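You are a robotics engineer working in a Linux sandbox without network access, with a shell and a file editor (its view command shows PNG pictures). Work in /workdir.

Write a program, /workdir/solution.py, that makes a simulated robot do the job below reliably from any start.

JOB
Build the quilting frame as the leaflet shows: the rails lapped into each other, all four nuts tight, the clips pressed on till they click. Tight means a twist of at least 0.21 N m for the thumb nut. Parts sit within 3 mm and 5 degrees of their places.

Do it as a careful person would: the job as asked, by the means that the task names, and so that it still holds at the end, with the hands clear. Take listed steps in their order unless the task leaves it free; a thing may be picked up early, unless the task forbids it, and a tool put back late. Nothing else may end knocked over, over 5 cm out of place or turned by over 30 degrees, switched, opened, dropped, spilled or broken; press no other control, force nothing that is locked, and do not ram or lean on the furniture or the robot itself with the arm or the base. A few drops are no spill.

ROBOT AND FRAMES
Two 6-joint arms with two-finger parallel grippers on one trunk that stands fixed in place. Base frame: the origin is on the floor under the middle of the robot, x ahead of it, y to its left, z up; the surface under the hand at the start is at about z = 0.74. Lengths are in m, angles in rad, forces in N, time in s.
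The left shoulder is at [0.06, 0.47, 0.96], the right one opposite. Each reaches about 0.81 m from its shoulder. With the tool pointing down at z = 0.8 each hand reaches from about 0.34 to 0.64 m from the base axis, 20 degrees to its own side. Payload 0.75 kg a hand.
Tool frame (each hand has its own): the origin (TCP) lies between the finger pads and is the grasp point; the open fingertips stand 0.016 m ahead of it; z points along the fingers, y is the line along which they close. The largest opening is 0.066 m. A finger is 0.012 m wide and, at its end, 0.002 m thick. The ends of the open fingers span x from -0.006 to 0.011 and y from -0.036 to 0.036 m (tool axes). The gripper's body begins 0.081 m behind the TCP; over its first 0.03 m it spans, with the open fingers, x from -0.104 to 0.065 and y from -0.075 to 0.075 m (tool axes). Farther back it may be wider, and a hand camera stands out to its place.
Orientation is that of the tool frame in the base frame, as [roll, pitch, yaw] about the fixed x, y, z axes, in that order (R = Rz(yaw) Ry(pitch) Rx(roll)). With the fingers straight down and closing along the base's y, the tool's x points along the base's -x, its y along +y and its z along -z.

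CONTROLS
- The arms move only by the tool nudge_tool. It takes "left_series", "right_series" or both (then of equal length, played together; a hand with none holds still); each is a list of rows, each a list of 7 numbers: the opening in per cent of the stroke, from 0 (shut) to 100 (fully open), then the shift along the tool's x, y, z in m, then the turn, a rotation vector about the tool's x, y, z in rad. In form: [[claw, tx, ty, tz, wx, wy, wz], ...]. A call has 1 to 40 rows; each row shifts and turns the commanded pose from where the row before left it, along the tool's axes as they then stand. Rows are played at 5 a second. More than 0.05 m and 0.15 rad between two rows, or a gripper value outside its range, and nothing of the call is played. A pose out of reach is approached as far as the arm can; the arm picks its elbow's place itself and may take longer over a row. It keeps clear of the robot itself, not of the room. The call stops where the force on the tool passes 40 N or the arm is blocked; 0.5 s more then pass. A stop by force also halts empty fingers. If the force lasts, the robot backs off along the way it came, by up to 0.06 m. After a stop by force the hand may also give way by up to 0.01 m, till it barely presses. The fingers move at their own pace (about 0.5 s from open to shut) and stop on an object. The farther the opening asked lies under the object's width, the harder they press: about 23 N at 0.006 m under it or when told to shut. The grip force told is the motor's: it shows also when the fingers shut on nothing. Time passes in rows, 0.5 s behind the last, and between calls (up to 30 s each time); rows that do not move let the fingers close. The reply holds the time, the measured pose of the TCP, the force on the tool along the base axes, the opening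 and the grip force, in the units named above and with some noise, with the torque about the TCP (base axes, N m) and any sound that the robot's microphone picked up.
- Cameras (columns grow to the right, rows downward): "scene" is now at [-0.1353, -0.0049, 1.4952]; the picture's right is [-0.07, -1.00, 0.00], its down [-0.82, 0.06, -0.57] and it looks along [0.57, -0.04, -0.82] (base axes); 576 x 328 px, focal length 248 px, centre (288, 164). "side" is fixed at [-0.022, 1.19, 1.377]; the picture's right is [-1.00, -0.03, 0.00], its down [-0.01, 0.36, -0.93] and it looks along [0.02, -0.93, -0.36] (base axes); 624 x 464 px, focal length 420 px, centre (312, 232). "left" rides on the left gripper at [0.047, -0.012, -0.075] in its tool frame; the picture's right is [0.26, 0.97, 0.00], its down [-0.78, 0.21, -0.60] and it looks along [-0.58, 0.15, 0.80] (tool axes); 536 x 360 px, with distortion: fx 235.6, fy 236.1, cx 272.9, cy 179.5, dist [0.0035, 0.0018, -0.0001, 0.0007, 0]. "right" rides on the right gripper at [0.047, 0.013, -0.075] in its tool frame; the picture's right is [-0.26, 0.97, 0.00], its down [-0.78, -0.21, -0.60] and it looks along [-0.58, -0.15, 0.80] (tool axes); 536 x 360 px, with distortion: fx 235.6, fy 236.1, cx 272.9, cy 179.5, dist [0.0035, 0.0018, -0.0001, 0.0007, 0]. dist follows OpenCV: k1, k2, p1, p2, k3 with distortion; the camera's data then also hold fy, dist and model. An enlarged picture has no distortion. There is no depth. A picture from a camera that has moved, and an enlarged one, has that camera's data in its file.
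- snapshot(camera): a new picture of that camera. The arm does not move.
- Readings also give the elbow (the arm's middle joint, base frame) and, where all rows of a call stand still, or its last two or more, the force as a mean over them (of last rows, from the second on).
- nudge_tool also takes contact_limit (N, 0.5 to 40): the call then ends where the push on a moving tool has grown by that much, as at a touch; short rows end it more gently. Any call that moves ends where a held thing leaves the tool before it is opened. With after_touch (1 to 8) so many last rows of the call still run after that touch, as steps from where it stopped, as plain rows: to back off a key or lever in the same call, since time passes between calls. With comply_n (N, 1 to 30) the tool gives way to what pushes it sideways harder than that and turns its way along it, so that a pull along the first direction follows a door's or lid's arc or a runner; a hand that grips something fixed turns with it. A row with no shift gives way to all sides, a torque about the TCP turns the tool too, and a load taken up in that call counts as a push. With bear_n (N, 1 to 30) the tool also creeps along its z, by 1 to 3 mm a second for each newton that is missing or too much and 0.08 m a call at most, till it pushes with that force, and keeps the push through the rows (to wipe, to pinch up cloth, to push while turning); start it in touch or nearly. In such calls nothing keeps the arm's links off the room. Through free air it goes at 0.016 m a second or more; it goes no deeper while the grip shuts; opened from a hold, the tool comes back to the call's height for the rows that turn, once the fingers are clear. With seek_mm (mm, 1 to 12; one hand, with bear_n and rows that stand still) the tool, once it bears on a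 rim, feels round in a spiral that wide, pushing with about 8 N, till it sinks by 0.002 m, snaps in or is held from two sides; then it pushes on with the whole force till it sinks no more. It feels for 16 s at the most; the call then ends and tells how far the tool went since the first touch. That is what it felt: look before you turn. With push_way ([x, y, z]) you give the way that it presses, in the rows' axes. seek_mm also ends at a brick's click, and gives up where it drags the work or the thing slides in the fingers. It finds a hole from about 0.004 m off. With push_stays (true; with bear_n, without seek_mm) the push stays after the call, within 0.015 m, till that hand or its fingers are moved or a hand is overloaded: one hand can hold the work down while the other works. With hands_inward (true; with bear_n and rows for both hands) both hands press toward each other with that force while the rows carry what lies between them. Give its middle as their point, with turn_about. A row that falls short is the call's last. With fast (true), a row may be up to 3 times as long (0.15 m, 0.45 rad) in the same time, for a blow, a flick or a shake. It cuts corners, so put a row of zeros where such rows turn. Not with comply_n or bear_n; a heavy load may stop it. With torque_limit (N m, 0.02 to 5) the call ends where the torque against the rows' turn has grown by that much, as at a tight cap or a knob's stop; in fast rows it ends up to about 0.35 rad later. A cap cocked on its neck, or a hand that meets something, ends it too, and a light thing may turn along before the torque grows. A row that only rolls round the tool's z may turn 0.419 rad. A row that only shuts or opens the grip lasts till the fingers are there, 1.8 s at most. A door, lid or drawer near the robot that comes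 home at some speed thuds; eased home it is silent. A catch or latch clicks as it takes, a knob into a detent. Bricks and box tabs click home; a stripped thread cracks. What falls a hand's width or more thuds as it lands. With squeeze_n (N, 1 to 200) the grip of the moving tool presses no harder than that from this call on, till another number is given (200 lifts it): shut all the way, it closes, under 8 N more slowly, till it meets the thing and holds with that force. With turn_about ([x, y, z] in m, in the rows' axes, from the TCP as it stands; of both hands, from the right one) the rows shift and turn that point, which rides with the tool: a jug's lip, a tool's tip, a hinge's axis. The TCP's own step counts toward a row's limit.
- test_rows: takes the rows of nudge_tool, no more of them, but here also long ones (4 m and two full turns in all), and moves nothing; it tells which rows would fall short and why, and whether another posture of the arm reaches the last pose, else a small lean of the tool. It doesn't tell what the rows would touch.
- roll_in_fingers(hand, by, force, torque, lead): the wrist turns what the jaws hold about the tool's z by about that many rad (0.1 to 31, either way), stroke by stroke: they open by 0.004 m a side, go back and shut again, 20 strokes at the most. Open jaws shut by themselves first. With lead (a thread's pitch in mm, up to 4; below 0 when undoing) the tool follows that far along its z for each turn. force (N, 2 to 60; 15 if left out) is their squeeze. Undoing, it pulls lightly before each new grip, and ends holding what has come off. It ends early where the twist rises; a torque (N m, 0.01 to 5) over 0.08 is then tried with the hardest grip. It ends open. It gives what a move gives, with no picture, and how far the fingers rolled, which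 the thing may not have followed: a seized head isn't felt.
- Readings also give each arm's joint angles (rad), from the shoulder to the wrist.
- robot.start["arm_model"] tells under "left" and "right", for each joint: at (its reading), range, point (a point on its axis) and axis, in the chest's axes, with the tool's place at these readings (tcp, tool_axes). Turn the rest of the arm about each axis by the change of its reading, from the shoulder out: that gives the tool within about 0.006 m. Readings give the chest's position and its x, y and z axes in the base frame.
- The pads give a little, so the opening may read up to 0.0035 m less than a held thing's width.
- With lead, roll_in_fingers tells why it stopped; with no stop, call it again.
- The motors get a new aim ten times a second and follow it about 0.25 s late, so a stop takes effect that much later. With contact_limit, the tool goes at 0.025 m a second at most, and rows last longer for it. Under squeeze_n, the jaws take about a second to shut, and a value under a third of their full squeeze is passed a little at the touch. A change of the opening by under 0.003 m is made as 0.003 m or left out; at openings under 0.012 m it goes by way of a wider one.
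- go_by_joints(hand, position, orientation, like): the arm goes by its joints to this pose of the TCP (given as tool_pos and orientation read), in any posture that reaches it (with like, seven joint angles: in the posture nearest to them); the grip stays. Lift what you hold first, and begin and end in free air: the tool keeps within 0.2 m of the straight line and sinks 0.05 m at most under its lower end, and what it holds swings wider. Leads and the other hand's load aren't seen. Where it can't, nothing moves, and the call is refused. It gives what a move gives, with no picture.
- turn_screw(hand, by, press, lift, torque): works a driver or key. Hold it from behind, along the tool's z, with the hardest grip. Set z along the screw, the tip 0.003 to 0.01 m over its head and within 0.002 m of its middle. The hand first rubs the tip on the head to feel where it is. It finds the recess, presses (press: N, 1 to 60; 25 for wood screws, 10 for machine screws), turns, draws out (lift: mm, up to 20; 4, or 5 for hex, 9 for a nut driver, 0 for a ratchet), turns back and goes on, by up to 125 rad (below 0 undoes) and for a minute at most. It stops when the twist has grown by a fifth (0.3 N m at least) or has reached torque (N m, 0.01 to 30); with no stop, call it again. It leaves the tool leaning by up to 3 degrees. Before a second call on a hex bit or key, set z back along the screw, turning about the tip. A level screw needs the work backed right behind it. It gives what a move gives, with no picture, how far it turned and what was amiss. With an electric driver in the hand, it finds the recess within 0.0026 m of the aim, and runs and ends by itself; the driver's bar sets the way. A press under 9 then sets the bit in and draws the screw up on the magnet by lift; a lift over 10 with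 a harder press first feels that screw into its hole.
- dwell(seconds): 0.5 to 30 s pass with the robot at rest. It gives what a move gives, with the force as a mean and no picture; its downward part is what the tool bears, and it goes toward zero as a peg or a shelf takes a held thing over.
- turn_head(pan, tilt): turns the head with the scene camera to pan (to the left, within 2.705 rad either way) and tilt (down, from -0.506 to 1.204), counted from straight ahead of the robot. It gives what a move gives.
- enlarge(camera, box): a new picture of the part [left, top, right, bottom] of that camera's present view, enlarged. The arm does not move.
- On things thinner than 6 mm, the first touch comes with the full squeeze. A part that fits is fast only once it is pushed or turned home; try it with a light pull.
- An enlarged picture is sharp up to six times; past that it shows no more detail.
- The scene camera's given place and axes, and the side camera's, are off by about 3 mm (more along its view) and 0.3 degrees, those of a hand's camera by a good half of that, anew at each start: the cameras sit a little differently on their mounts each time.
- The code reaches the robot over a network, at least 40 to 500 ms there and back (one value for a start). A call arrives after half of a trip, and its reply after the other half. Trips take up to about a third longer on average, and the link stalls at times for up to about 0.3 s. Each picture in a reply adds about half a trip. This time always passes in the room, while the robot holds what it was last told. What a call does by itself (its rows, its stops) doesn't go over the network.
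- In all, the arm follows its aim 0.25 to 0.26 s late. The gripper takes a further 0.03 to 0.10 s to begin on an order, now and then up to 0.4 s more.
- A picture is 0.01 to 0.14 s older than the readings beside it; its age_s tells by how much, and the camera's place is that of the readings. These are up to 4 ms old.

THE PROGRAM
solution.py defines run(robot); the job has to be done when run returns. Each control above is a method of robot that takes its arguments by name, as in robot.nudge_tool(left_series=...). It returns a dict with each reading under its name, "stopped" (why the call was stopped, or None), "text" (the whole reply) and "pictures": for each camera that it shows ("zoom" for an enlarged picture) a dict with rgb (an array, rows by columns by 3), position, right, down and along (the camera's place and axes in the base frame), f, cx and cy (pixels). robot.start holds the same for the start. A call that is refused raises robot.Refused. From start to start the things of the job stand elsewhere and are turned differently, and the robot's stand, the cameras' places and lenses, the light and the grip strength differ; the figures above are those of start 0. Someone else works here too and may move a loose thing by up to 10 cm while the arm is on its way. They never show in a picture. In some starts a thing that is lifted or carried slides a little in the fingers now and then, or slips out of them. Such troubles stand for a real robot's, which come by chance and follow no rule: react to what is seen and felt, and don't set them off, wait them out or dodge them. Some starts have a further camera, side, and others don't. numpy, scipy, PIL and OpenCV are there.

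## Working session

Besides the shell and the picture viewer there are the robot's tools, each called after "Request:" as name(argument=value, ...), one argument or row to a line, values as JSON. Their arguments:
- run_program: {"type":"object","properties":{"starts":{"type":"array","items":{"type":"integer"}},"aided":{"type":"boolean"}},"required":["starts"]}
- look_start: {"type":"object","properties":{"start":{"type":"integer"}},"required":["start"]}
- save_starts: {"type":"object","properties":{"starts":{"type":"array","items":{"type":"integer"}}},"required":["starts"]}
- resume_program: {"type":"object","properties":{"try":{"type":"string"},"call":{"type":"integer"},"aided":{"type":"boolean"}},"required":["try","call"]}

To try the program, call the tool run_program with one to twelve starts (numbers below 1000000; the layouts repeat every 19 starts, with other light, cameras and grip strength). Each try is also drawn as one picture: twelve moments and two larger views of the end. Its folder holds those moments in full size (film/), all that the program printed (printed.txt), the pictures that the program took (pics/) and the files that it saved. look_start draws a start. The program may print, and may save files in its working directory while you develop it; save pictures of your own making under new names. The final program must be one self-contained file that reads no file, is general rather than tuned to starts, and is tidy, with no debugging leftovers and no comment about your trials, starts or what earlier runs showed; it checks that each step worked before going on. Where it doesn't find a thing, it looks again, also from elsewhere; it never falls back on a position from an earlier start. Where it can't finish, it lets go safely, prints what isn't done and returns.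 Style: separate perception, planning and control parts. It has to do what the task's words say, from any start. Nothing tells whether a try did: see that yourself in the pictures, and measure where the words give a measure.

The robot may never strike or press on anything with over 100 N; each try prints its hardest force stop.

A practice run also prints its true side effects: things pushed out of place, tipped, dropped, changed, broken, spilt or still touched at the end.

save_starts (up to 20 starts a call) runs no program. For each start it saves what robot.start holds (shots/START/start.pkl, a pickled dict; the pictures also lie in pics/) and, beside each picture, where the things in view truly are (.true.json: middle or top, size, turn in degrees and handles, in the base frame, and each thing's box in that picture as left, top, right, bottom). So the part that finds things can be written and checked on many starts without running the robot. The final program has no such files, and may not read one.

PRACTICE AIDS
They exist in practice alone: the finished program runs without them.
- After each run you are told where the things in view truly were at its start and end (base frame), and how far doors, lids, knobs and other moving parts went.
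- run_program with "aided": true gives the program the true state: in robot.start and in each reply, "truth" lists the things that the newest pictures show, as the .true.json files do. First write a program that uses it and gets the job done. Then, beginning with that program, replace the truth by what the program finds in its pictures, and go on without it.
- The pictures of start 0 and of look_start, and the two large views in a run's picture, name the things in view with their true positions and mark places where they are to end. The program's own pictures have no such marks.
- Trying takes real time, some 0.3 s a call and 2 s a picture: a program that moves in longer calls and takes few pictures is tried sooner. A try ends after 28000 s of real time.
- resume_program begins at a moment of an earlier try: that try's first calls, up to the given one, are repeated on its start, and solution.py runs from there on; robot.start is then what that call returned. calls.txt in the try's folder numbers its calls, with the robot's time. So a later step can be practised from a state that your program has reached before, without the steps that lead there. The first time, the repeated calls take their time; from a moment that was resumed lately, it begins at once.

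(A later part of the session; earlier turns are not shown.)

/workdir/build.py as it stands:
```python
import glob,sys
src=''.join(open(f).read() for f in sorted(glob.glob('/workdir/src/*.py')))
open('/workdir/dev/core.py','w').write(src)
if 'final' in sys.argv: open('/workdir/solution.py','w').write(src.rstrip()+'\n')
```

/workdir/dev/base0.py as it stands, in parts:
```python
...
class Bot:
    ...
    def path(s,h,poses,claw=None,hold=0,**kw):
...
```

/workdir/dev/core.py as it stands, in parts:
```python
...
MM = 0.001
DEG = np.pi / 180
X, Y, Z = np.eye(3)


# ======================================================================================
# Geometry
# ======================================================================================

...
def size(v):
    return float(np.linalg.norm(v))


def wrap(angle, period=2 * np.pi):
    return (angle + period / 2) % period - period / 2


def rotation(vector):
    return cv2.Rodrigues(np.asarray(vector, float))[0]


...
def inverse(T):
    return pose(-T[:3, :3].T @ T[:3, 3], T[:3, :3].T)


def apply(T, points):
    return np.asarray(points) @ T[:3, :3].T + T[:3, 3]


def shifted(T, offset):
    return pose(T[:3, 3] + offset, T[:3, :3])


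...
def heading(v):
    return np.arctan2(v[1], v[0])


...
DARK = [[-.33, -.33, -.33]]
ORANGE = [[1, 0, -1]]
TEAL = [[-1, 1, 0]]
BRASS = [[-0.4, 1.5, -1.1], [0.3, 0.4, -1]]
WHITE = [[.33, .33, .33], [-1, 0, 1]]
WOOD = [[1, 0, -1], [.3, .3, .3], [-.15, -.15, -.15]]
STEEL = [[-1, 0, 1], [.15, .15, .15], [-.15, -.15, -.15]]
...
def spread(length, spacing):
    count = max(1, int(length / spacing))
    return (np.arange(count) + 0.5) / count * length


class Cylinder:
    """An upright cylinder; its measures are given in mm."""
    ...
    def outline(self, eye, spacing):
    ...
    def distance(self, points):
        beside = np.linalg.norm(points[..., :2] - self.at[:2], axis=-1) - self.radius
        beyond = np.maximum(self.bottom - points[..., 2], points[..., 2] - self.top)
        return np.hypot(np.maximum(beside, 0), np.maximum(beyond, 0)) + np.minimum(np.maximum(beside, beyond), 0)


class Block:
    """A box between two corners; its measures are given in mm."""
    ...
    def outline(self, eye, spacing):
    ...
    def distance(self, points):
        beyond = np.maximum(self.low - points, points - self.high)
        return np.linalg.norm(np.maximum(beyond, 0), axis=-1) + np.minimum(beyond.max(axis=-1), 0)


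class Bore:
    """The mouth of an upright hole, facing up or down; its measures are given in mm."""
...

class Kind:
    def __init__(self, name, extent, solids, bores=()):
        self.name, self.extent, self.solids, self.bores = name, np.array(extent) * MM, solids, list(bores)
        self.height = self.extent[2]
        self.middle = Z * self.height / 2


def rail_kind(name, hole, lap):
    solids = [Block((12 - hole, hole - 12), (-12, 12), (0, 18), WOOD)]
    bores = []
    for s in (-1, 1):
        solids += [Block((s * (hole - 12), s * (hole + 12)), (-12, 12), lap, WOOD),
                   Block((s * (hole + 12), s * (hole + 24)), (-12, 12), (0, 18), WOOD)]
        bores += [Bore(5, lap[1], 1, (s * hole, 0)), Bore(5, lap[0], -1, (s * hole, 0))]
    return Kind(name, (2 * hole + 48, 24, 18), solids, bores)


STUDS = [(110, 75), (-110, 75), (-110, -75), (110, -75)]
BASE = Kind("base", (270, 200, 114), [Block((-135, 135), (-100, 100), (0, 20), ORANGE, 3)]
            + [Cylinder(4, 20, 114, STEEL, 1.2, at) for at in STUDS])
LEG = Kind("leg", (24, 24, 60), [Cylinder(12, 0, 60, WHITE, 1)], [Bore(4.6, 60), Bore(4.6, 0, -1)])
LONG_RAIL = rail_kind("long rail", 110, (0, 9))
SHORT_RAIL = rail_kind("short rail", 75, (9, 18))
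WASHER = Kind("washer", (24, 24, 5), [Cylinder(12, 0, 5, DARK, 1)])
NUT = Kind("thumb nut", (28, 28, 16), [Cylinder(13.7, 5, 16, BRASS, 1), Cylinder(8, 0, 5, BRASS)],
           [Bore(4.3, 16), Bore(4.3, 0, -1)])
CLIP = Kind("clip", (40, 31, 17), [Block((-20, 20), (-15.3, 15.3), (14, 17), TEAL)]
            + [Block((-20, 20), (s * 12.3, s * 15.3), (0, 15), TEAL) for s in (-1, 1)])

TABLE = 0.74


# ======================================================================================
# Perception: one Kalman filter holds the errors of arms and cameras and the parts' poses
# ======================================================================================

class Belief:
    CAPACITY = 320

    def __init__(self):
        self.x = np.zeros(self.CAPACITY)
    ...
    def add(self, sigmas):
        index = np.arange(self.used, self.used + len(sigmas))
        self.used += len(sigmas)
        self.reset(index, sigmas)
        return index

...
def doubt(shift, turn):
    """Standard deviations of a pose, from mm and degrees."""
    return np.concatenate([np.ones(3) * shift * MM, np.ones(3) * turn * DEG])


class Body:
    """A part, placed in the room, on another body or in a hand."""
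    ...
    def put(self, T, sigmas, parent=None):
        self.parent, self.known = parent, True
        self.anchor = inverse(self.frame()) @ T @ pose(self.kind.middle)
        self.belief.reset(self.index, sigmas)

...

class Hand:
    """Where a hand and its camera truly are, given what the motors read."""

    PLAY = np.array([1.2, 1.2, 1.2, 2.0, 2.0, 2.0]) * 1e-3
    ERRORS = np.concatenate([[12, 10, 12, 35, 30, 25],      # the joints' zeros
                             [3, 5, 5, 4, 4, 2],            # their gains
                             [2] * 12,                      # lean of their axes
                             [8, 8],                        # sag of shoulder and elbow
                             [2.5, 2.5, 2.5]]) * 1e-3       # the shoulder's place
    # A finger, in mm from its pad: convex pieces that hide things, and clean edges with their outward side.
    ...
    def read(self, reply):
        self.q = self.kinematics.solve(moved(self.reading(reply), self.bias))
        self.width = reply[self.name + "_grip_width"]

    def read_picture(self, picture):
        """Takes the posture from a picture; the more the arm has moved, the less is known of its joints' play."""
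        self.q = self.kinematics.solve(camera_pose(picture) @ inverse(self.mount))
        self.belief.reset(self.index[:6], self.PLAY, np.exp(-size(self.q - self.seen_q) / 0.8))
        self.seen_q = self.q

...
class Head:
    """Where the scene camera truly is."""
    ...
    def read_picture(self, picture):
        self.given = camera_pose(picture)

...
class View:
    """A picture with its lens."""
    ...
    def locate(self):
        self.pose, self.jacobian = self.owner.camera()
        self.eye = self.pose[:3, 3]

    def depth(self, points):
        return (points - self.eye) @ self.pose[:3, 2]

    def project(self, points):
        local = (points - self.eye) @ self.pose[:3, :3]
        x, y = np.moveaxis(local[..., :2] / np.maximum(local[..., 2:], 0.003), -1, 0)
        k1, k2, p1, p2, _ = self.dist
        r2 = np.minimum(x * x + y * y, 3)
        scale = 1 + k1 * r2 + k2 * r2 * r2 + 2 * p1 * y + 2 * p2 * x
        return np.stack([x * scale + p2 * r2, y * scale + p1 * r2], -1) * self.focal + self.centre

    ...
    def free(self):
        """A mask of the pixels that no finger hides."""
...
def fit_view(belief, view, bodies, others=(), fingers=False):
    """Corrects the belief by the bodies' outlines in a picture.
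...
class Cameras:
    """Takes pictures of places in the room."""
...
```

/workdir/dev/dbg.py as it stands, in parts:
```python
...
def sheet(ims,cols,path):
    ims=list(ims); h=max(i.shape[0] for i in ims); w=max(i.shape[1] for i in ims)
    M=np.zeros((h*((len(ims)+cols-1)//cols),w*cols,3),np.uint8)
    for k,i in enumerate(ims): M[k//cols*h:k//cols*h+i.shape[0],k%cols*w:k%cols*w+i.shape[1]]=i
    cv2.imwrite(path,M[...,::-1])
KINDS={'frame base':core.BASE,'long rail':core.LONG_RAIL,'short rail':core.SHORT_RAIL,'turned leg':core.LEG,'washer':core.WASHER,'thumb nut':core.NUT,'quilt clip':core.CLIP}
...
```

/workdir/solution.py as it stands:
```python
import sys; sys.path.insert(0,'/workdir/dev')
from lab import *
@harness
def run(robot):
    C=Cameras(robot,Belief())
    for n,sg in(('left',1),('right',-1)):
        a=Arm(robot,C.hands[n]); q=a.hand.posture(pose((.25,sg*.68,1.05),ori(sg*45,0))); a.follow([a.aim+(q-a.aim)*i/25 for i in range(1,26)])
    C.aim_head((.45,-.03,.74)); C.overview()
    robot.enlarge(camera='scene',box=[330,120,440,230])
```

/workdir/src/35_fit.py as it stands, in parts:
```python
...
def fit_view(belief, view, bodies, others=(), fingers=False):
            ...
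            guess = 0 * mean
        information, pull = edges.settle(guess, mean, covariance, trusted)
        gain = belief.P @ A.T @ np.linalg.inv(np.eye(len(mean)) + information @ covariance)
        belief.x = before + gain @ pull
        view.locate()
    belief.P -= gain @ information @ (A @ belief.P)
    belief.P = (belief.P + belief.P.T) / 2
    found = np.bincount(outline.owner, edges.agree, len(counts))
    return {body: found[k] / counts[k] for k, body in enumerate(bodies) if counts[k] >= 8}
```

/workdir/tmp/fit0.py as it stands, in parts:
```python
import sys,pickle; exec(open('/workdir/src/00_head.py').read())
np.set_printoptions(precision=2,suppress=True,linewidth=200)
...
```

```bash
cd /workdir && python3 - <<'E'
p='src/20_shapes.py'; s=open(p).read()
s=s[:s.index('class Kind:')]+'''class Kind:
    """A sort of thing. Its first rest is the right way up; the others are ways in which it may have fallen."""

    def __init__(self, name, material, hull, solids=(), bores=(), rests=(), reversible=False):
        self.name, self.material, self.hull = name, material, hull
        self.solids, self.bores = list(solids) or [hull], list(bores)
        self.round = isinstance(hull, Cylinder)
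        self.extent = np.array([2 * hull.radius] * 2 + [hull.top]) if self.round else hull.high - hull.low
        self.height = self.extent[2]
        self.middle = Z * self.height / 2
        self.rests = [rotation(np.multiply(turn, DEG)) for turn in [(0, 0, 0), *rests]]
        spins = [rotation(Z * angle * DEG) for angle in range(0, 360, 10 if self.round else 180)]
        spins += [R @ rotation(Y * np.pi) for R in spins if reversible]
        self.symmetries = np.array([pose(self.middle - R @ self.middle, R) for R in spins])

    def resting(self, point, yaw, rest=np.eye(3)):
        """The pose of the thing lying in a rest with its middle over a point of a level surface."""
        return pose(point + Z * (np.abs(rest[2]) @ self.extent) / 2, rotation(Z * yaw) @ rest) @ pose(-self.middle)

    def cloud(self, spacing=0.01):
        """Points on a grid that fills the thing's hull."""
        grid = np.meshgrid(*[np.linspace(-e / 2, e / 2, 2 + int(e / spacing)) for e in self.extent])
        points = np.stack(grid, -1).reshape(-1, 3)
        if self.round:
            points[:, :2] /= np.maximum(1, np.linalg.norm(points[:, :2], axis=1, keepdims=True) / self.hull.radius)
        return points + self.middle


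def slab(length, width, height, tone=WOOD, bevel=0.5):
    return Block((-length / 2, length / 2), (-width / 2, width / 2), (0, height), tone, bevel)


def rail_kind(name, hole, lap):
    solids, bores = [slab(2 * hole - 24, 24, 18)], []
    for s in (-1, 1):
        solids += [Block((s * (hole - 12), s * (hole + 12)), (-12, 12), lap, WOOD),
                   Block((s * (hole + 12), s * (hole + 24)), (-12, 12), (0, 18), WOOD)]
        bores += [Bore(5, lap[1], 1, (s * hole, 0)), Bore(5, lap[0], -1, (s * hole, 0))]
    return Kind(name, "wood", slab(2 * hole + 48, 24, 18), solids, bores, [UPSIDE_DOWN, ON_LEFT, ON_RIGHT])


UPSIDE_DOWN, ON_LEFT, ON_RIGHT, ON_FRONT, ON_BACK = (0, 180, 0), (-90, 0, 0), (90, 0, 0), (0, 90, 0), (0, -90, 0)
CORNERS = [(110, 75), (-110, 75), (-110, -75), (110, -75)]
PLATE = slab(270, 200, 20, ORANGE, 3)
BASE = Kind("base", "plate", PLATE, [PLATE] + [Cylinder(4, 20, 114, STEEL, 1.2, at) for at in CORNERS])
LEG = Kind("leg", "white", Cylinder(12, 0, 60, WHITE, 1), [], [Bore(4.6, 60), Bore(4.6, 0, -1)], [ON_FRONT], True)
LONG_RAIL = rail_kind("long rail", 110, (0, 9))
SHORT_RAIL = rail_kind("short rail", 75, (9, 18))
WASHER = Kind("washer", "black", Cylinder(12, 0, 5, DARK, 1), reversible=True)
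NUT = Kind("thumb nut", "brass", Cylinder(13.7, 0, 16, BRASS), [Cylinder(13.7, 5, 16, BRASS, 1), Cylinder(8, 0, 5, BRASS)],
           [Bore(4.3, 16), Bore(4.3, 0, -1)], [UPSIDE_DOWN, ON_FRONT, ON_BACK])
CLIP = Kind("clip", "teal", slab(40, 30.6, 17), [Block((-20, 20), (-15.3, 15.3), (14, 17), TEAL)]
            + [Block((-20, 20), (s * 12.3, s * 15.3), (0, 15), TEAL) for s in (-1, 1)],
            [], [UPSIDE_DOWN, ON_LEFT, ON_RIGHT, ON_FRONT, ON_BACK])
KIT = {LONG_RAIL: 2, SHORT_RAIL: 2, LEG: 4, CLIP: 4, NUT: 4, WASHER: 4}

TABLE = 0.74
STUD_TOP = 0.114
'''
open(p,'w').write(s)
E
cat > src/38_overview.py <<'E'


class Overview:
    """Pictures from one place, laid onto the table's plane and sorted by material."""

    CELL, FAR_LEFT, SHAPE = 0.002, np.array([0.92, 0.7]), (370, 730)
    # Log of red by green, of green by blue and of green, each less that of the table top: mean and spread.
    MATERIALS = [("table", (0, 0.01, -0.08), (0.035, 0.05, 0.25)), ("felt", (-0.02, 0.12, -0.9), (0.04, 0.08, 0.25)),
                 ("tray", (0.17, 0.34, 0.08), (0.035, 0.05, 0.2)), ("plate", (0.41, 0.57, -0.47), (0.04, 0.07, 0.25)),
                 ("wood", (0.31, 0.45, -0.05), (0.04, 0.06, 0.28)), ("brass", (0.35, 1.05, -0.2), (0.1, 0.22, 0.45)),
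                 ("teal", (-0.6, 0.08, -0.2), (0.17, 0.1, 0.45)), ("black", (0.09, 0.13, -0.95), (0.05, 0.08, 0.25)),
                 ("white", (0.13, 0.18, -0.03), (0.04, 0.05, 0.2)), ("white", (0.07, 0.09, 0.3), (0.04, 0.05, 0.17))]

    def __init__(self, views):
        self.eye = views[0].eye
        self.ground = self.point(np.stack(np.meshgrid(np.arange(self.SHAPE[1]), np.arange(self.SHAPE[0])), -1))
        total, weights = 0, 1e-9
        for view in views:
            pixels = view.project(self.ground).astype(np.float32)
            weight = cv2.remap(ndimage.distance_transform_cdt(np.pad(view.free(), 1))[1:-1, 1:-1].astype(np.float32),
                               pixels, None, cv2.INTER_NEAREST) * (view.depth(self.ground) > 0.02)
            total = total + weight[..., None] * cv2.remap(view.smooth, pixels, None, cv2.INTER_LINEAR)
            weights = weights + weight
        self.rgb, self.seen = total / weights[..., None], weights > 1.5
        colours = np.log(self.rgb + 4) @ np.array([[1, 0, 0], [-1, 1, 1], [0, -1, 0]])
        colours -= self.table_colour(colours[self.seen][::7])
        self.shares = {}
        for name, mean, width in self.MATERIALS:
            self.shares[name] = self.shares.get(name, 0) + (1 + np.sum(((colours - mean) / width) ** 2, -1) / 6) ** -4.5
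        total = sum(self.shares.values()) + 1e-4
        self.shares = {name: (share / total * self.seen).astype(np.float32) for name, share in self.shares.items()}

    @staticmethod
    def table_colour(colours):
        """The commonest greyish colour."""
        greys = colours[(np.abs(colours[:, 0]) < 0.2) & (np.abs(colours[:, 1] - 0.1) < 0.25) & (colours[:, 2] > 4)]
        if not len(greys):
            return np.zeros(3)
        tried = greys[::1 + len(greys) // 200]
        alike = np.abs((greys - tried[:, None]) / [0.03, 0.04, 0.3]).max(axis=2) < 1
        return greys[alike[alike.sum(axis=1).argmax()]].mean(axis=0)

    def point(self, cells, height=TABLE):
        """The points at a height that show in these cells (column, row)."""
        flat = self.FAR_LEFT - np.asarray(cells)[..., ::-1] * self.CELL
        ground = np.concatenate([flat, np.full_like(flat[..., :1], TABLE)], -1)
        return self.eye + (ground - self.eye) * (self.eye[2] - height) / (self.eye[2] - TABLE)

    def cell(self, points):
        ground = self.eye + (points - self.eye) * (self.eye[2] - TABLE) / (self.eye[2] - points[..., 2:])
        return (self.FAR_LEFT - ground[..., :2])[..., ::-1] / self.CELL

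    def patch(self, material, specks, gaps):
        """The corners of the largest area of a material, without specks and gaps up to the given widths."""
        mask = (cv2.blur(self.shares[material], (3, 3)) > 0.5).astype(np.uint8)
        for operation, width in ((cv2.MORPH_OPEN, specks), (cv2.MORPH_CLOSE, gaps), (cv2.MORPH_OPEN, 0.05)):
            mask = cv2.morphologyEx(mask, operation, cv2.getStructuringElement(cv2.MORPH_ELLIPSE, [int(width / self.CELL) | 1] * 2))
        contours = cv2.findContours(mask, cv2.RETR_EXTERNAL, cv2.CHAIN_APPROX_SIMPLE)[0]
        if not contours:
            raise Trouble(f"no {material} area is seen")
        return self.point(cv2.convexHull(max(contours, key=cv2.contourArea))[:, 0])[:, :2].astype(np.float32)

    def cover(self, body):
        """The cells that a body hides."""
        mask = np.zeros(self.SHAPE, np.uint8)
        points = apply(body.pose(), body.kind.cloud(size(body.kind.extent) / 5))
        cv2.fillConvexPoly(mask, cv2.convexHull(self.cell(points[points[:, 2] < self.eye[2] - 0.02]).round().astype(np.int32)), 1)
        return cv2.dilate(mask, np.ones((3, 3))) > 0

    def match(self, kind, T, cell, reach):
        """Shifts a pose to where its outline best parts the kind's material from the rest: the score, the pose."""
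        points, _, normals = kind.hull.outline(apply(inverse(T), self.eye), 0.003)
        half = int(size(kind.extent) / self.CELL * 0.7) + 6
        stencil = np.zeros((2 * half + 1,) * 2, np.float32)
        for offset, weight in ((-0.007, 0.5), (-0.002, 0.5), (0.002, -0.3), (0.005, -0.5)):
            columns, rows = (self.cell(apply(T, points + offset * normals)) - cell + half).round().astype(int).clip(0, 2 * half).T
            np.add.at(stencil, (rows, columns), weight / len(points))
        window = cv2.getRectSubPix(self.shares[kind.material], [2 * (half + reach) + 1] * 2, [float(c) for c in cell])
        _, score, _, best = cv2.minMaxLoc(cv2.matchTemplate(window, stencil, cv2.TM_CCORR))
        return score, shifted(T, self.point(np.add(cell, best) - reach, T[2, 3]) - self.point(cell, T[2, 3]))

    def find(self, kind, floor):
        """Poses in which a thing of a kind seems to lie, with their scores, the likeliest first."""
        density = cv2.GaussianBlur(self.shares[kind.material], (0, 0), kind.extent[1] / 4 / self.CELL)
        reach, found = int(kind.extent.max() / 2 / self.CELL), []
        rests = {tuple(np.abs(rest[2]).round()): rest for rest in reversed(kind.rests)}.values()
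        for _ in range(2 if kind is BASE else 10):
            _, peak, _, cell = cv2.minMaxLoc(density)
            if peak < 0.25:
                break
            level, tries = floor(self.point(cell, TABLE + 0.02)), []
            for rest in rests:
                foot = self.point(cell, level + np.abs(rest[2]) @ kind.extent / 2) * [1, 1, 0] + Z * level
                yaws = [0] if kind.round and abs(rest[2, 2]) > 0.5 else spread(np.pi, min(0.2, 0.01 / kind.extent.max()))
                tries += [self.match(kind, kind.resting(foot, yaw, rest), cell, reach) for yaw in yaws]
            found.append(max(tries, key=lambda pair: pair[0] + 0.08 * pair[1][2, 2]))
            corners = cv2.convexHull(self.cell(apply(found[-1][1], kind.cloud())).astype(np.int32))
            cv2.fillConvexPoly(density, corners, 0)
            cv2.polylines(density, [corners], True, 0, 5)
            cv2.circle(density, cell, 6, 0, -1)
        return sorted((pair for pair in found if pair[0] > 0.25), key=lambda pair: -pair[0])
E
python3 - <<'E'
p='/workdir/src/00_head.py'; s=open(p).read()
s=s.replace('''X, Y, Z = np.eye(3)
''','''X, Y, Z = np.eye(3)


class Trouble(Exception):
    """A step didn't turn out as planned."""
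''',1); open(p,'w').write(s)
p='/workdir/src/30_belief.py'; s=open(p).read()
s=s.replace('''class Hand:
''','''class Fixture:
    """Something that stays where it is."""

    def __init__(self, block, T):
        self.kind, self.place = Kind("fixture", None, block), T

    def pose(self):
        return self.place


class Hand:
''',1); open(p,'w').write(s)
E
cat > src/42_world.py <<'E'


class Scene:
    """All that is known of the table and the things on it."""

    def __init__(self, robot):
        self.belief = Belief()
        self.cameras = Cameras(robot, self.belief)
        self.base = Body(self.belief, BASE)
        self.parts = [Body(self.belief, kind) for kind, count in KIT.items() for _ in range(count)]
        self.platform = Fixture(slab(200, 1400, 100), pose((0.08, 0, TABLE)))
        self.table, self.trays, self.easel = None, [], None

    def known(self):
        return [body for body in [self.base, *self.parts] if body.known]

    def fit(self, view, bodies=None):
        """Fits the known things, or some of them, to a picture; gives the share of each outline that was found."""
        bodies = bodies or self.known()
        others = [body for body in self.known() if body not in bodies]
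        return fit_view(self.belief, view, bodies, others, isinstance(view.owner, Hand)) if bodies else {}

    def floor(self, points):
        """The height of the table, tray or base plate under each point."""
        height = np.full(np.shape(points)[:-1], TABLE)
        for thing in self.trays + [self.base] * self.base.known:
            inside = thing.kind.hull.distance(apply(inverse(thing.pose()), points) * [1, 1, 0]) <= 0
            height = np.where(inside, TABLE + thing.kind.height, height)
        return height

    def lay(self, body, T, shift, turn):
        """Notes that a body lies loose, within mm and degrees of a pose; near an edge it may be tipped."""
        middle = apply(T, body.kind.middle)
        levels = self.floor(middle + (apply(T, body.kind.cloud()) - middle) * 1.2)
        level = body is self.base or np.ptp(levels) < MM
        rise, tip = (0.5, 0.3) if level else (3, 8)
        if body.kind is WASHER:     # it may sit on a peg's collar
            T, rise = shifted(T, Z * (levels.max() + 0.004 - T[2, 3])), 4
        tips = tip * np.minimum(1, 0.04 / (np.abs(T[[1, 0], :3]) @ body.kind.extent))
        body.put(T, doubt([shift, shift, rise], [*tips, turn]))

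    def find_furniture(self, overview):
        corners = overview.patch("table", 0.02, 0.02)
        self.table = np.array([corners.min(axis=0), corners.max(axis=0)]) + [[-0.008], [0.008]]
        self.crop(overview)
        self.trays = []
        for material, rim in (("tray", 0), ("felt", 0.012)):
            centre, sides, angle = cv2.minAreaRect(overview.patch(material, 0.008, 0.06))
            self.trays.append(Fixture(slab(*np.add(sides, rim) / MM, 8), pose((*centre, TABLE), rotation(Z * angle * DEG))))
        corners = cv2.approxPolyDP(overview.patch("white", 0.034, 0.12), 0.008, True)[:, 0]
        edges = [(a, b) for a, b in zip(corners, np.roll(corners, 1, axis=0)) if min(a[0], b[0]) < corners[:, 0].min() + 0.02]
        a, b = max(edges, key=lambda edge: abs(edge[0][1] - edge[1][1]))
        front = pose((*(a + b) / 2, TABLE), rotation(Z * wrap(heading(a - b) + np.pi / 2, np.pi)))
        sides = (corners - front[:2, 3]) @ front[:2, 1]
        leaning = front @ pose(axes=rotation(Y * 20 * DEG)) @ pose((0.1, (sides.min() + sides.max()) / 2, 0))
        self.easel = Fixture(slab(200, np.ptp(sides) / MM, 400), leaning)

    def crop(self, overview):
        on_table = np.all((overview.ground[..., :2] > self.table[0] + 0.01) & (overview.ground[..., :2] < self.table[1] - 0.01), -1)
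        for share in overview.shares.values():
            share *= on_table

    def survey(self, views):
        """Checks the loose things against pictures from one place and looks in them for the missing ones."""
        shares = {}
        for view in views:
            view.locate()
            for body, share in self.fit(view).items():
                shares[body] = max(share, shares.get(body, 0))
        for body, share in shares.items():
            body.known = share > 0.5 or body.parent is not None
        overview = Overview(views)
        if self.easel is None:
            self.find_furniture(overview)
        self.crop(overview)
        for body in self.known():
            overview.shares[body.kind.material][overview.cover(body)] = 0
        for kind in [BASE, *KIT]:
            missing = [body for body in [self.base, *self.parts] if body.kind is kind and not body.known]
            for _, T in overview.find(kind, self.floor) if missing else ():
                if missing and self.confirm(missing[-1], T, views):
                    cover = overview.cover(missing.pop())
                    for material in [kind.material] if kind is BASE else overview.shares:
                        overview.shares[material][cover] = 0

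    def confirm(self, body, T, views):
        """Takes a pose as a missing body's if nothing else is there and the picture's edges bear it out."""
        middle = apply(T, body.kind.middle)
        others = [self.easel] + [other for other in self.known() if body is not self.base]
        if any(other.kind.hull.distance(apply(inverse(other.pose()), middle)) < MM for other in others):
            return False
        view = max(views, key=lambda v: np.minimum(v.project(middle), v.shape - v.project(middle)).min())
        self.lay(body, T, 3, 6 * min(1, 0.08 / body.kind.extent[0]))
        view.locate()
        body.known = self.fit(view, [body]).get(body, 0) > 0.5
        return body.known
E
python3 build.py; cat > tmp/s.py <<'E'
import sys,pickle,glob,time; sys.path[:0]=['tools','dev']
from dbg import *
from core import *
class Fake:
    def __init__(s,st): s.start=st
def load(f):
    D=pickle.load(open(f,'rb')); S=Scene(Fake(D['start'])); h=S.cameras.head; V=[]; th={}
    for n,k,r in D['log']:
        for t in r.get('truth') or []: th[t['name'],tuple(t['centre'])]=t
        if n=='enlarge': h.read_picture(r['pictures']['zoom']); V.append(View(r['pictures']['zoom'],h))
        if len(V)==6: break
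    S.survey(V); return S,V,th
def draw(S,V):
    O=Overview(V); im=(255*(O.rgb/255)**.8).astype(np.uint8).copy()
    for b in S.known()+S.trays+[S.easel]:
        cs,_=cv2.findContours(O.cover(b).astype(np.uint8),cv2.RETR_LIST,cv2.CHAIN_APPROX_SIMPLE); cv2.drawContours(im,cs,-1,(255,0,255) if b.pose()[2,2]<.8 else (0,255,0) if b in S.known() else (0,128,255),1)
    return im[10:350,60:690]
if __name__=='__main__':
  ims=[]
  for f in sorted(glob.glob(f'runs/{sys.argv[1]}*/log.pkl')):
    t0=time.time(); S,V,th=load(f); E={}
    for t in th.values():
        l=[b for b in S.known() if b.kind is KINDS[t['name']]]
        E.setdefault(t['name'].split()[-1],[]).append(min([size(b.middle()-t['centre']) for b in l]+[.099])*1e3)
    print(f,'%.1fs'%(time.time()-t0),len(S.known()),S.table.ravel(),{k:int(max(v)) for k,v in E.items()},[t.kind.extent[:2] for t in S.trays]); ims.append(draw(S,V))
  sheet(ims,3,'tmp/a.png')
E
python3 tmp/s.py 016
```

```text
Traceback (most recent call last):
  File "/workdir/tmp/s.py", line 21, in <module>
    t0=time.time(); S,V,th=load(f); E={}
                           ~~~~^^^
  File "/workdir/tmp/s.py", line 12, in load
    S.survey(V); return S,V,th
    ~~~~~~~~^^^
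  File "/workdir/dev/core.py", line 924, in survey
    self.find_furniture(overview)
    ~~~~~~~~~~~~~~~~~~~^^^^^^^^^^
  File "/workdir/dev/core.py", line 898, in find_furniture
    centre, sides, angle = cv2.minAreaRect(overview.patch(material, 0.008, 0.06))
                                           ~~~~~~~~~~~~~~^^^^^^^^^^^^^^^^^^^^^^^
  File "/workdir/dev/core.py", line 773, in patch
    raise Trouble(f"no {material} area is seen")
core.Trouble: no tray area is seen
```

View /workdir/tmp/a.png

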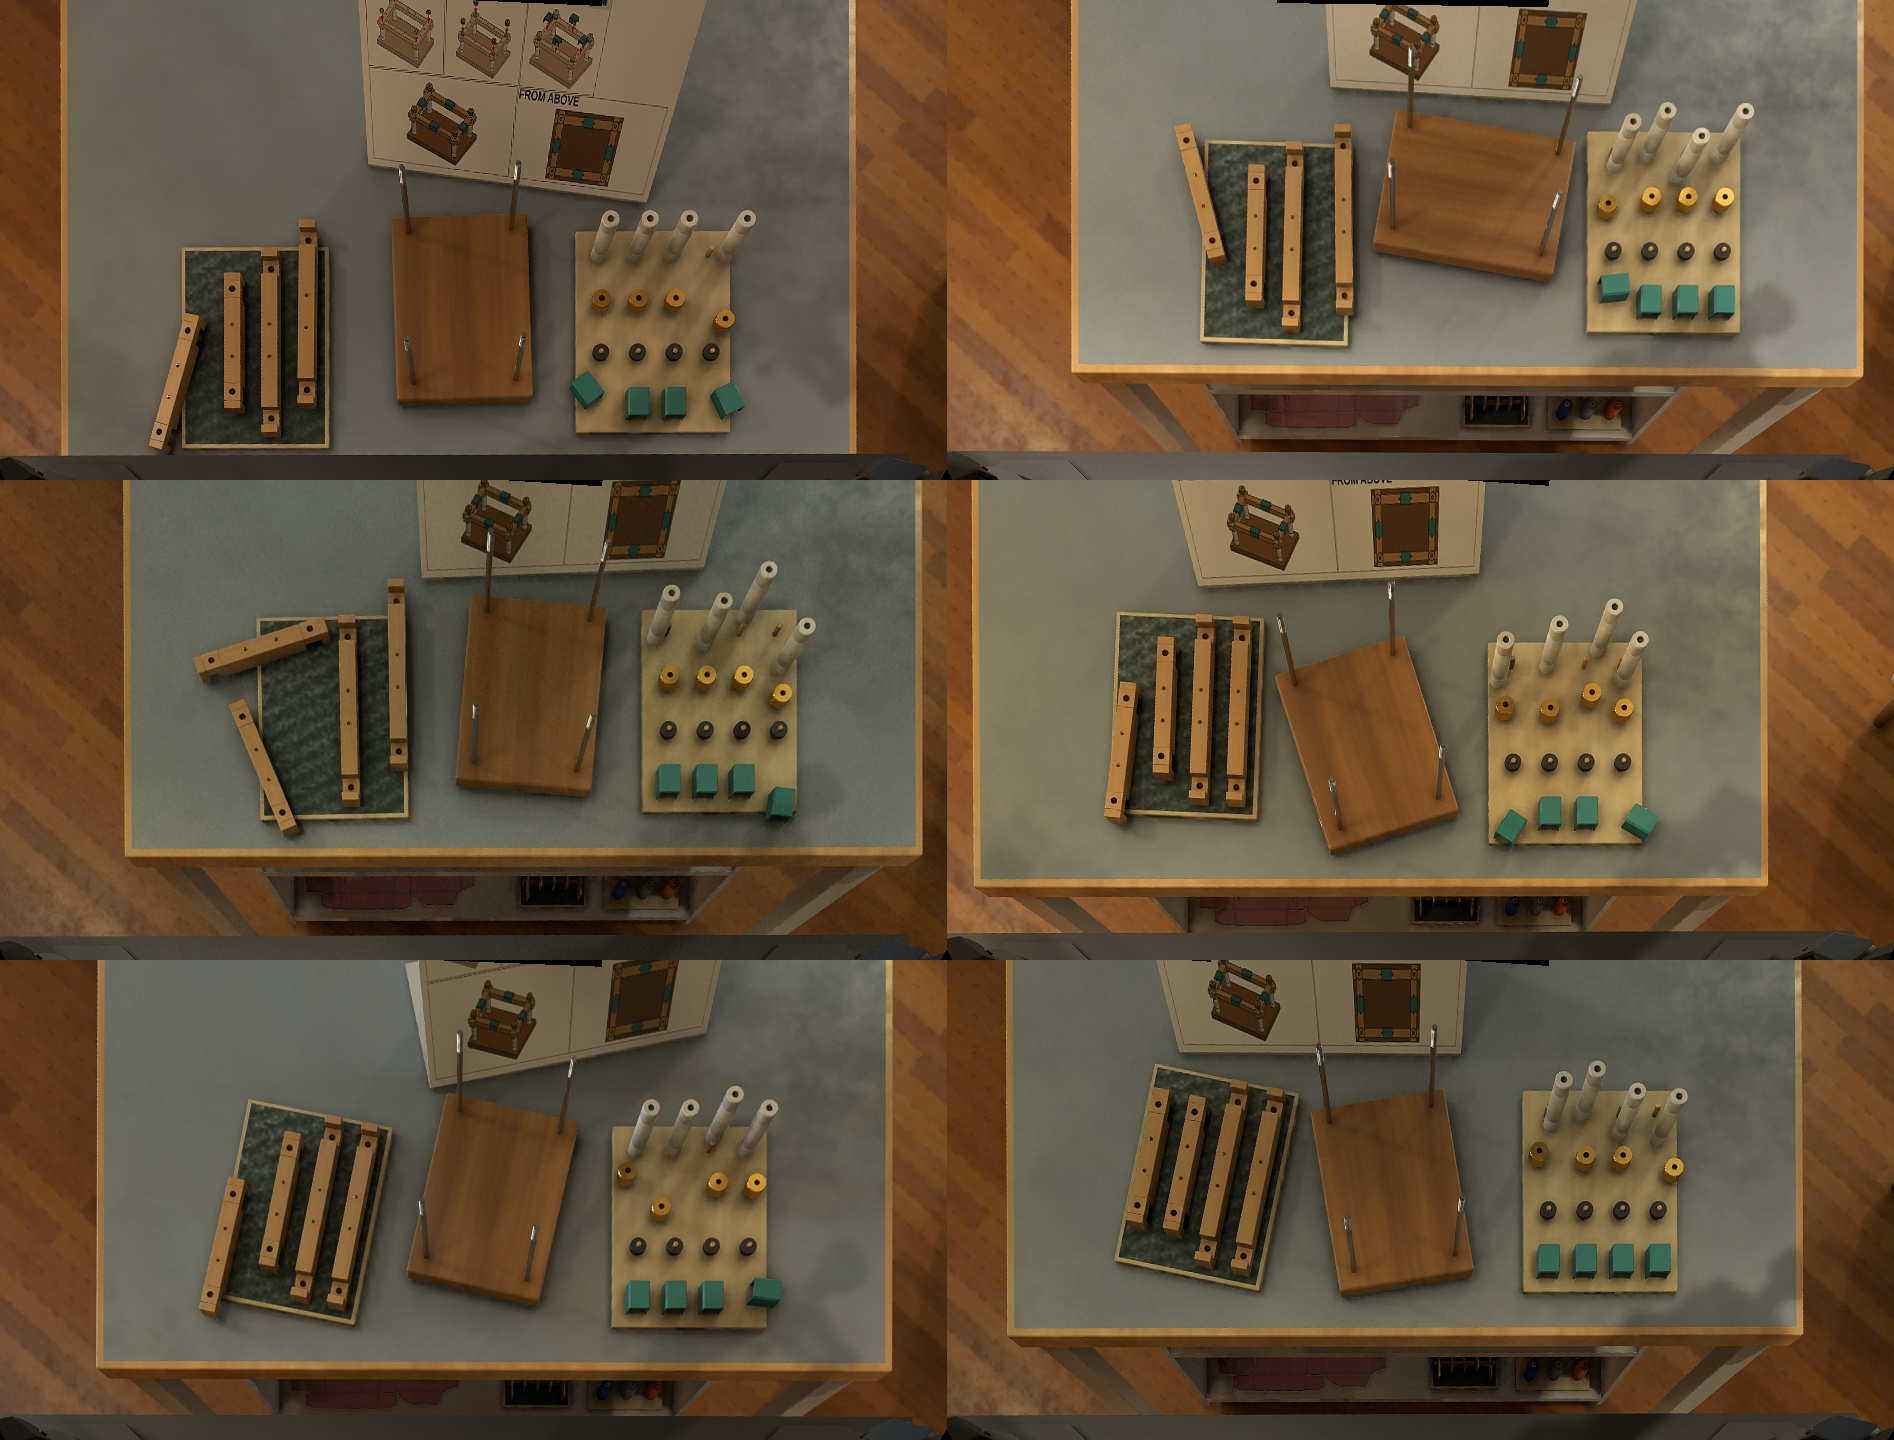

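```bash
cd /workdir && rm tmp/a.png; cat > tmp/cm.py <<'E'
import sys,pickle,glob,time; sys.path[:0]=['tools','dev']
from dbg import *
from core import *
PAL=dict(table=(120,120,120),felt=(0,90,0),tray=(200,200,120),plate=(120,50,0),wood=(255,130,40),brass=(255,255,0),teal=(0,255,255),black=(0,0,255),white=(255,255,255))
def classes(O): return sum(O.shares[k][...,None]*np.array(c) for k,c in PAL.items()).astype(np.uint8)
if __name__=='__main__':
  ims=[]
  for f in [f for a in sys.argv[1:] for f in sorted(glob.glob(f'runs/{a}/log.pkl'))]:
    D=pickle.load(open(f,'rb')); h=Head(Belief()); V=[]
    for n,k,r in D['log']:
        if n=='enlarge' and len(V)<6: h.read_picture(r['pictures']['zoom']); V.append(View(r['pictures']['zoom'],h))
    ims.append(classes(Overview(V))[10:350,60:690])
  sheet(ims,3,'tmp/a.png')
E
python3 tmp/cm.py '016_start1*' '016_start[34]'
```

```text
(no output)
```

View /workdir/tmp/a.png

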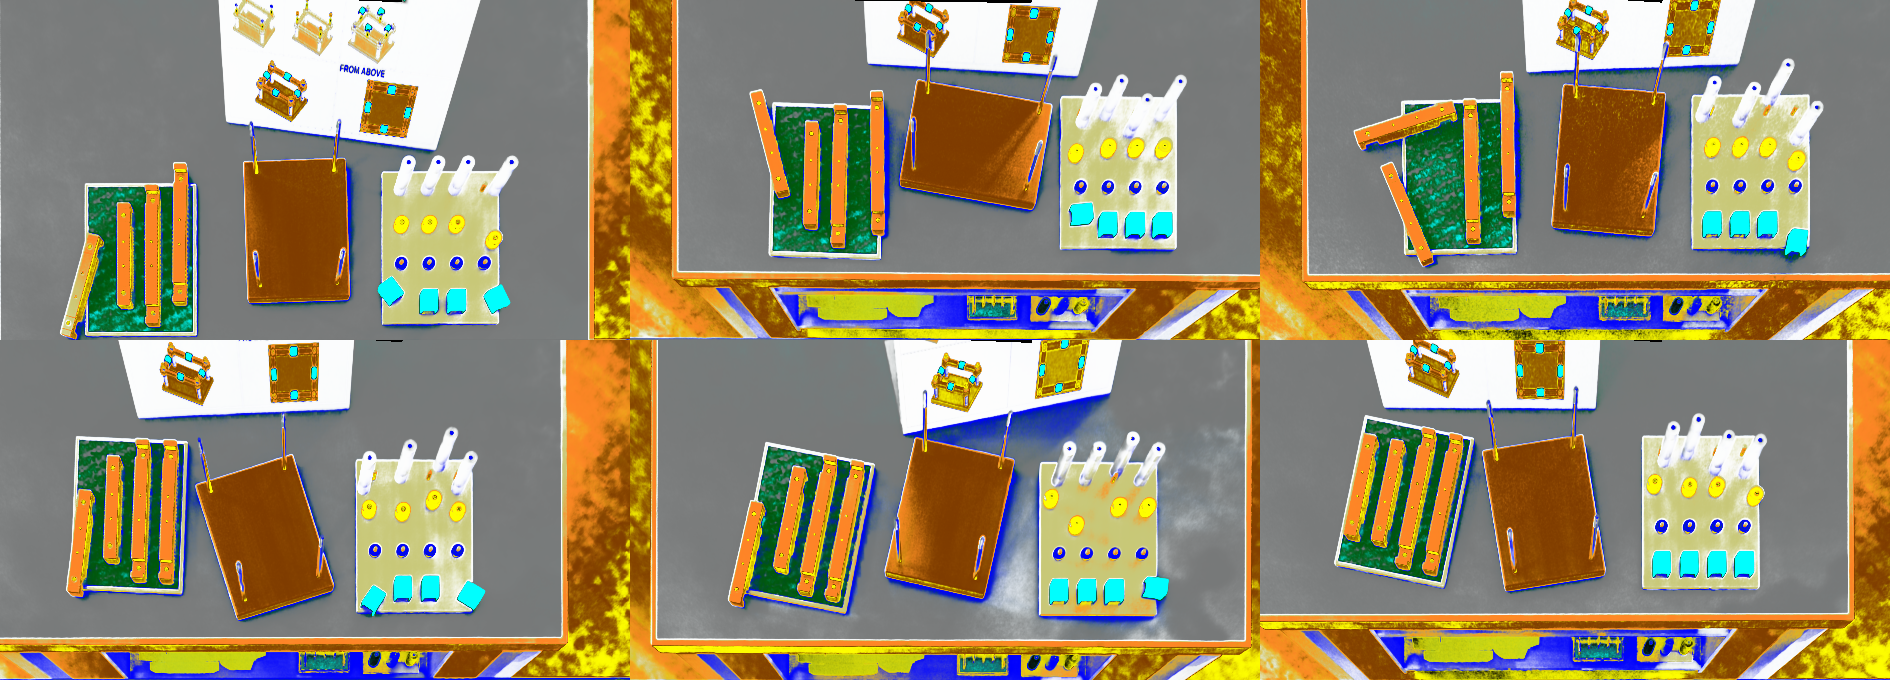

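```bash
cd /workdir && python3 - <<'E'
p='src/38_overview.py'; s=open(p).read()
old=s[s.index('    def patch('):s.index('    def cover(')]
s=s.replace(old,'''    def area(self, material, specks, gaps):
        """The cells of a material, without specks and gaps up to the given widths."""
        mask = (cv2.blur(self.shares[material], (3, 3)) > 0.45).astype(np.uint8)
        return cv2.morphologyEx(cv2.morphologyEx(mask, cv2.MORPH_OPEN, self.disc(specks)), cv2.MORPH_CLOSE, self.disc(gaps))

    def disc(self, width):
        return cv2.getStructuringElement(cv2.MORPH_ELLIPSE, [int(width / self.CELL) | 1] * 2)

    def patch(self, material, gaps, necks):
        """The corners of the largest area of a material, less what joins it by a narrow neck."""
        mask = self.area(material, 0.008, gaps)
        cv2.drawContours(mask, cv2.findContours(mask, cv2.RETR_EXTERNAL, cv2.CHAIN_APPROX_SIMPLE)[0], -1, 1, -1)
        mask = cv2.morphologyEx(mask, cv2.MORPH_OPEN, self.disc(necks))
        contours = cv2.findContours(mask, cv2.RETR_EXTERNAL, cv2.CHAIN_APPROX_SIMPLE)[0]
        if not contours:
            raise Trouble(f"no {material} area is seen")
        return self.point(cv2.convexHull(max(contours, key=cv2.contourArea))[:, 0], TABLE + 0.004)[:, :2].astype(np.float32)

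''')
old=s[s.index('    MATERIALS = '):s.index('    def __init__')]
s=s.replace(old,'''    MATERIALS = [("table", (0, 0.01, -0.03), (0.035, 0.045, 0.2)), ("table", (0.06, 0.09, -0.4), (0.035, 0.045, 0.2)),
                 ("white", (0.13, 0.18, -0.03), (0.04, 0.05, 0.17)), ("white", (0.08, 0.1, 0.3), (0.04, 0.05, 0.17)),
                 ("tray", (0.17, 0.32, 0.1), (0.04, 0.055, 0.22)), ("felt", (-0.03, 0.12, -0.9), (0.05, 0.09, 0.3)),
                 ("plate", (0.41, 0.57, -0.45), (0.045, 0.07, 0.27)), ("wood", (0.31, 0.45, 0), (0.045, 0.07, 0.25)),
                 ("brass", (0.35, 1.1, -0.15), (0.08, 0.2, 0.4)), ("teal", (-0.6, 0.08, -0.15), (0.14, 0.1, 0.4)),
                 ("black", (0.09, 0.13, -0.95), (0.06, 0.09, 0.25))]

''')
open(p,'w').write(s)
p='src/42_world.py'; s=open(p).read()
s=s.replace('''        corners = overview.patch("table", 0.02, 0.02)
        self.table = np.array([corners.min(axis=0), corners.max(axis=0)]) + [[-0.008], [0.008]]
''','''        bare = overview.ground[(overview.area("table", 0.02, 0) > 0) & ~overview.cover(self.platform), :2]
        self.table = np.percentile(bare, [0.3, 99.7], axis=0) + [[-0.008], [0.008]]
''').replace('''        for material, rim in (("tray", 0), ("felt", 0.012)):
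            centre, sides, angle = cv2.minAreaRect(overview.patch(material, 0.008, 0.06))''','''        for material, gaps, rim in (("tray", 0.02, 0.002), ("felt", 0.06, 0.012)):
            centre, sides, angle = cv2.minAreaRect(overview.patch(material, gaps, 0.02))''').replace('overview.patch("white", 0.034, 0.12)','overview.patch("white", 0.02, 0.04)')
open(p,'w').write(s)
E
rm tmp/a.png; python3 build.py; python3 tmp/s.py 016
```

```text
Traceback (most recent call last):
  File "/workdir/tmp/s.py", line 21, in <module>
    t0=time.time(); S,V,th=load(f); E={}
                           ~~~~^^^
  File "/workdir/tmp/s.py", line 12, in load
    S.survey(V); return S,V,th
    ~~~~~~~~^^^
  File "/workdir/dev/core.py", line 939, in survey
    for _, T in overview.find(kind, self.floor) if missing else ():
                ~~~~~~~~~~~~~^^^^^^^^^^^^^^^^^^
  File "/workdir/dev/core.py", line 813, in find
    level, tries = floor(self.point(cell, TABLE + 0.02)), []
                   ~~~~~^^^^^^^^^^^^^^^^^^^^^^^^^^^^^^^^
  File "/workdir/dev/core.py", line 885, in floor
    for thing in self.trays + [self.base] * self.base.known:
                              ~~~~~~~~~~~~^~~~~~~~~~~~~~~~~
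TypeError: can't multiply sequence by non-int of type 'numpy.bool'
```

View /workdir/tmp/a.png

```text
The path /workdir/tmp/a.png does not exist. Please provide a valid path.
```

```bash
cd /workdir && sed -i 's/return {body: found\[k\] \/ counts\[k\] for/return {body: float(found[k] \/ counts[k]) for/' src/35_fit.py; python3 build.py; python3 tmp/s.py 016 2>&1 | tail -8
```

```text
runs/016_start1/log.pkl 10.0s 15 [ 0.22 -0.6   0.93  0.59] {'base': 47, 'rail': 99, 'leg': 99, 'washer': 6, 'nut': 3, 'clip': 2} [array([0.23, 0.3 ]), array([0.3 , 0.22])]
runs/016_start14/log.pkl 9.9s 17 [ 0.35 -0.69  0.93  0.49] {'base': 47, 'rail': 7, 'leg': 99, 'washer': 6, 'nut': 5, 'clip': 10} [array([0.23, 0.23]), array([0.22, 0.3 ])]
runs/016_start15/log.pkl 9.4s 17 [ 0.35 -0.7   0.93  0.49] {'base': 46, 'rail': 99, 'leg': 99, 'washer': 9, 'nut': 4, 'clip': 3} [array([0.3 , 0.23]), array([0.31, 0.22])]
runs/016_start16/log.pkl 9.6s 17 [ 0.3  -0.55  0.93  0.64] {'base': 47, 'rail': 54, 'leg': 99, 'washer': 10, 'nut': 7, 'clip': 7} [array([0.3 , 0.23]), array([0.3 , 0.18])]
runs/016_start3/log.pkl 9.6s 17 [ 0.3  -0.66  0.92  0.53] {'base': 47, 'rail': 58, 'leg': 99, 'washer': 7, 'nut': 8, 'clip': 1} [array([0.3 , 0.23]), array([0.19, 0.3 ])]
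runs/016_start4/log.pkl 9.7s 16 [ 0.35 -0.6   0.93  0.59] {'base': 46, 'rail': 55, 'leg': 99, 'washer': 9, 'nut': 4, 'clip': 4} [array([0.3 , 0.23]), array([0.2, 0.3])]
runs/016_start8/log.pkl 9.3s 17 [ 0.25 -0.56  0.93  0.63] {'base': 46, 'rail': 75, 'leg': 99, 'washer': 10, 'nut': 4, 'clip': 4} [array([0.23, 0.3 ]), array([0.3 , 0.19])]
```

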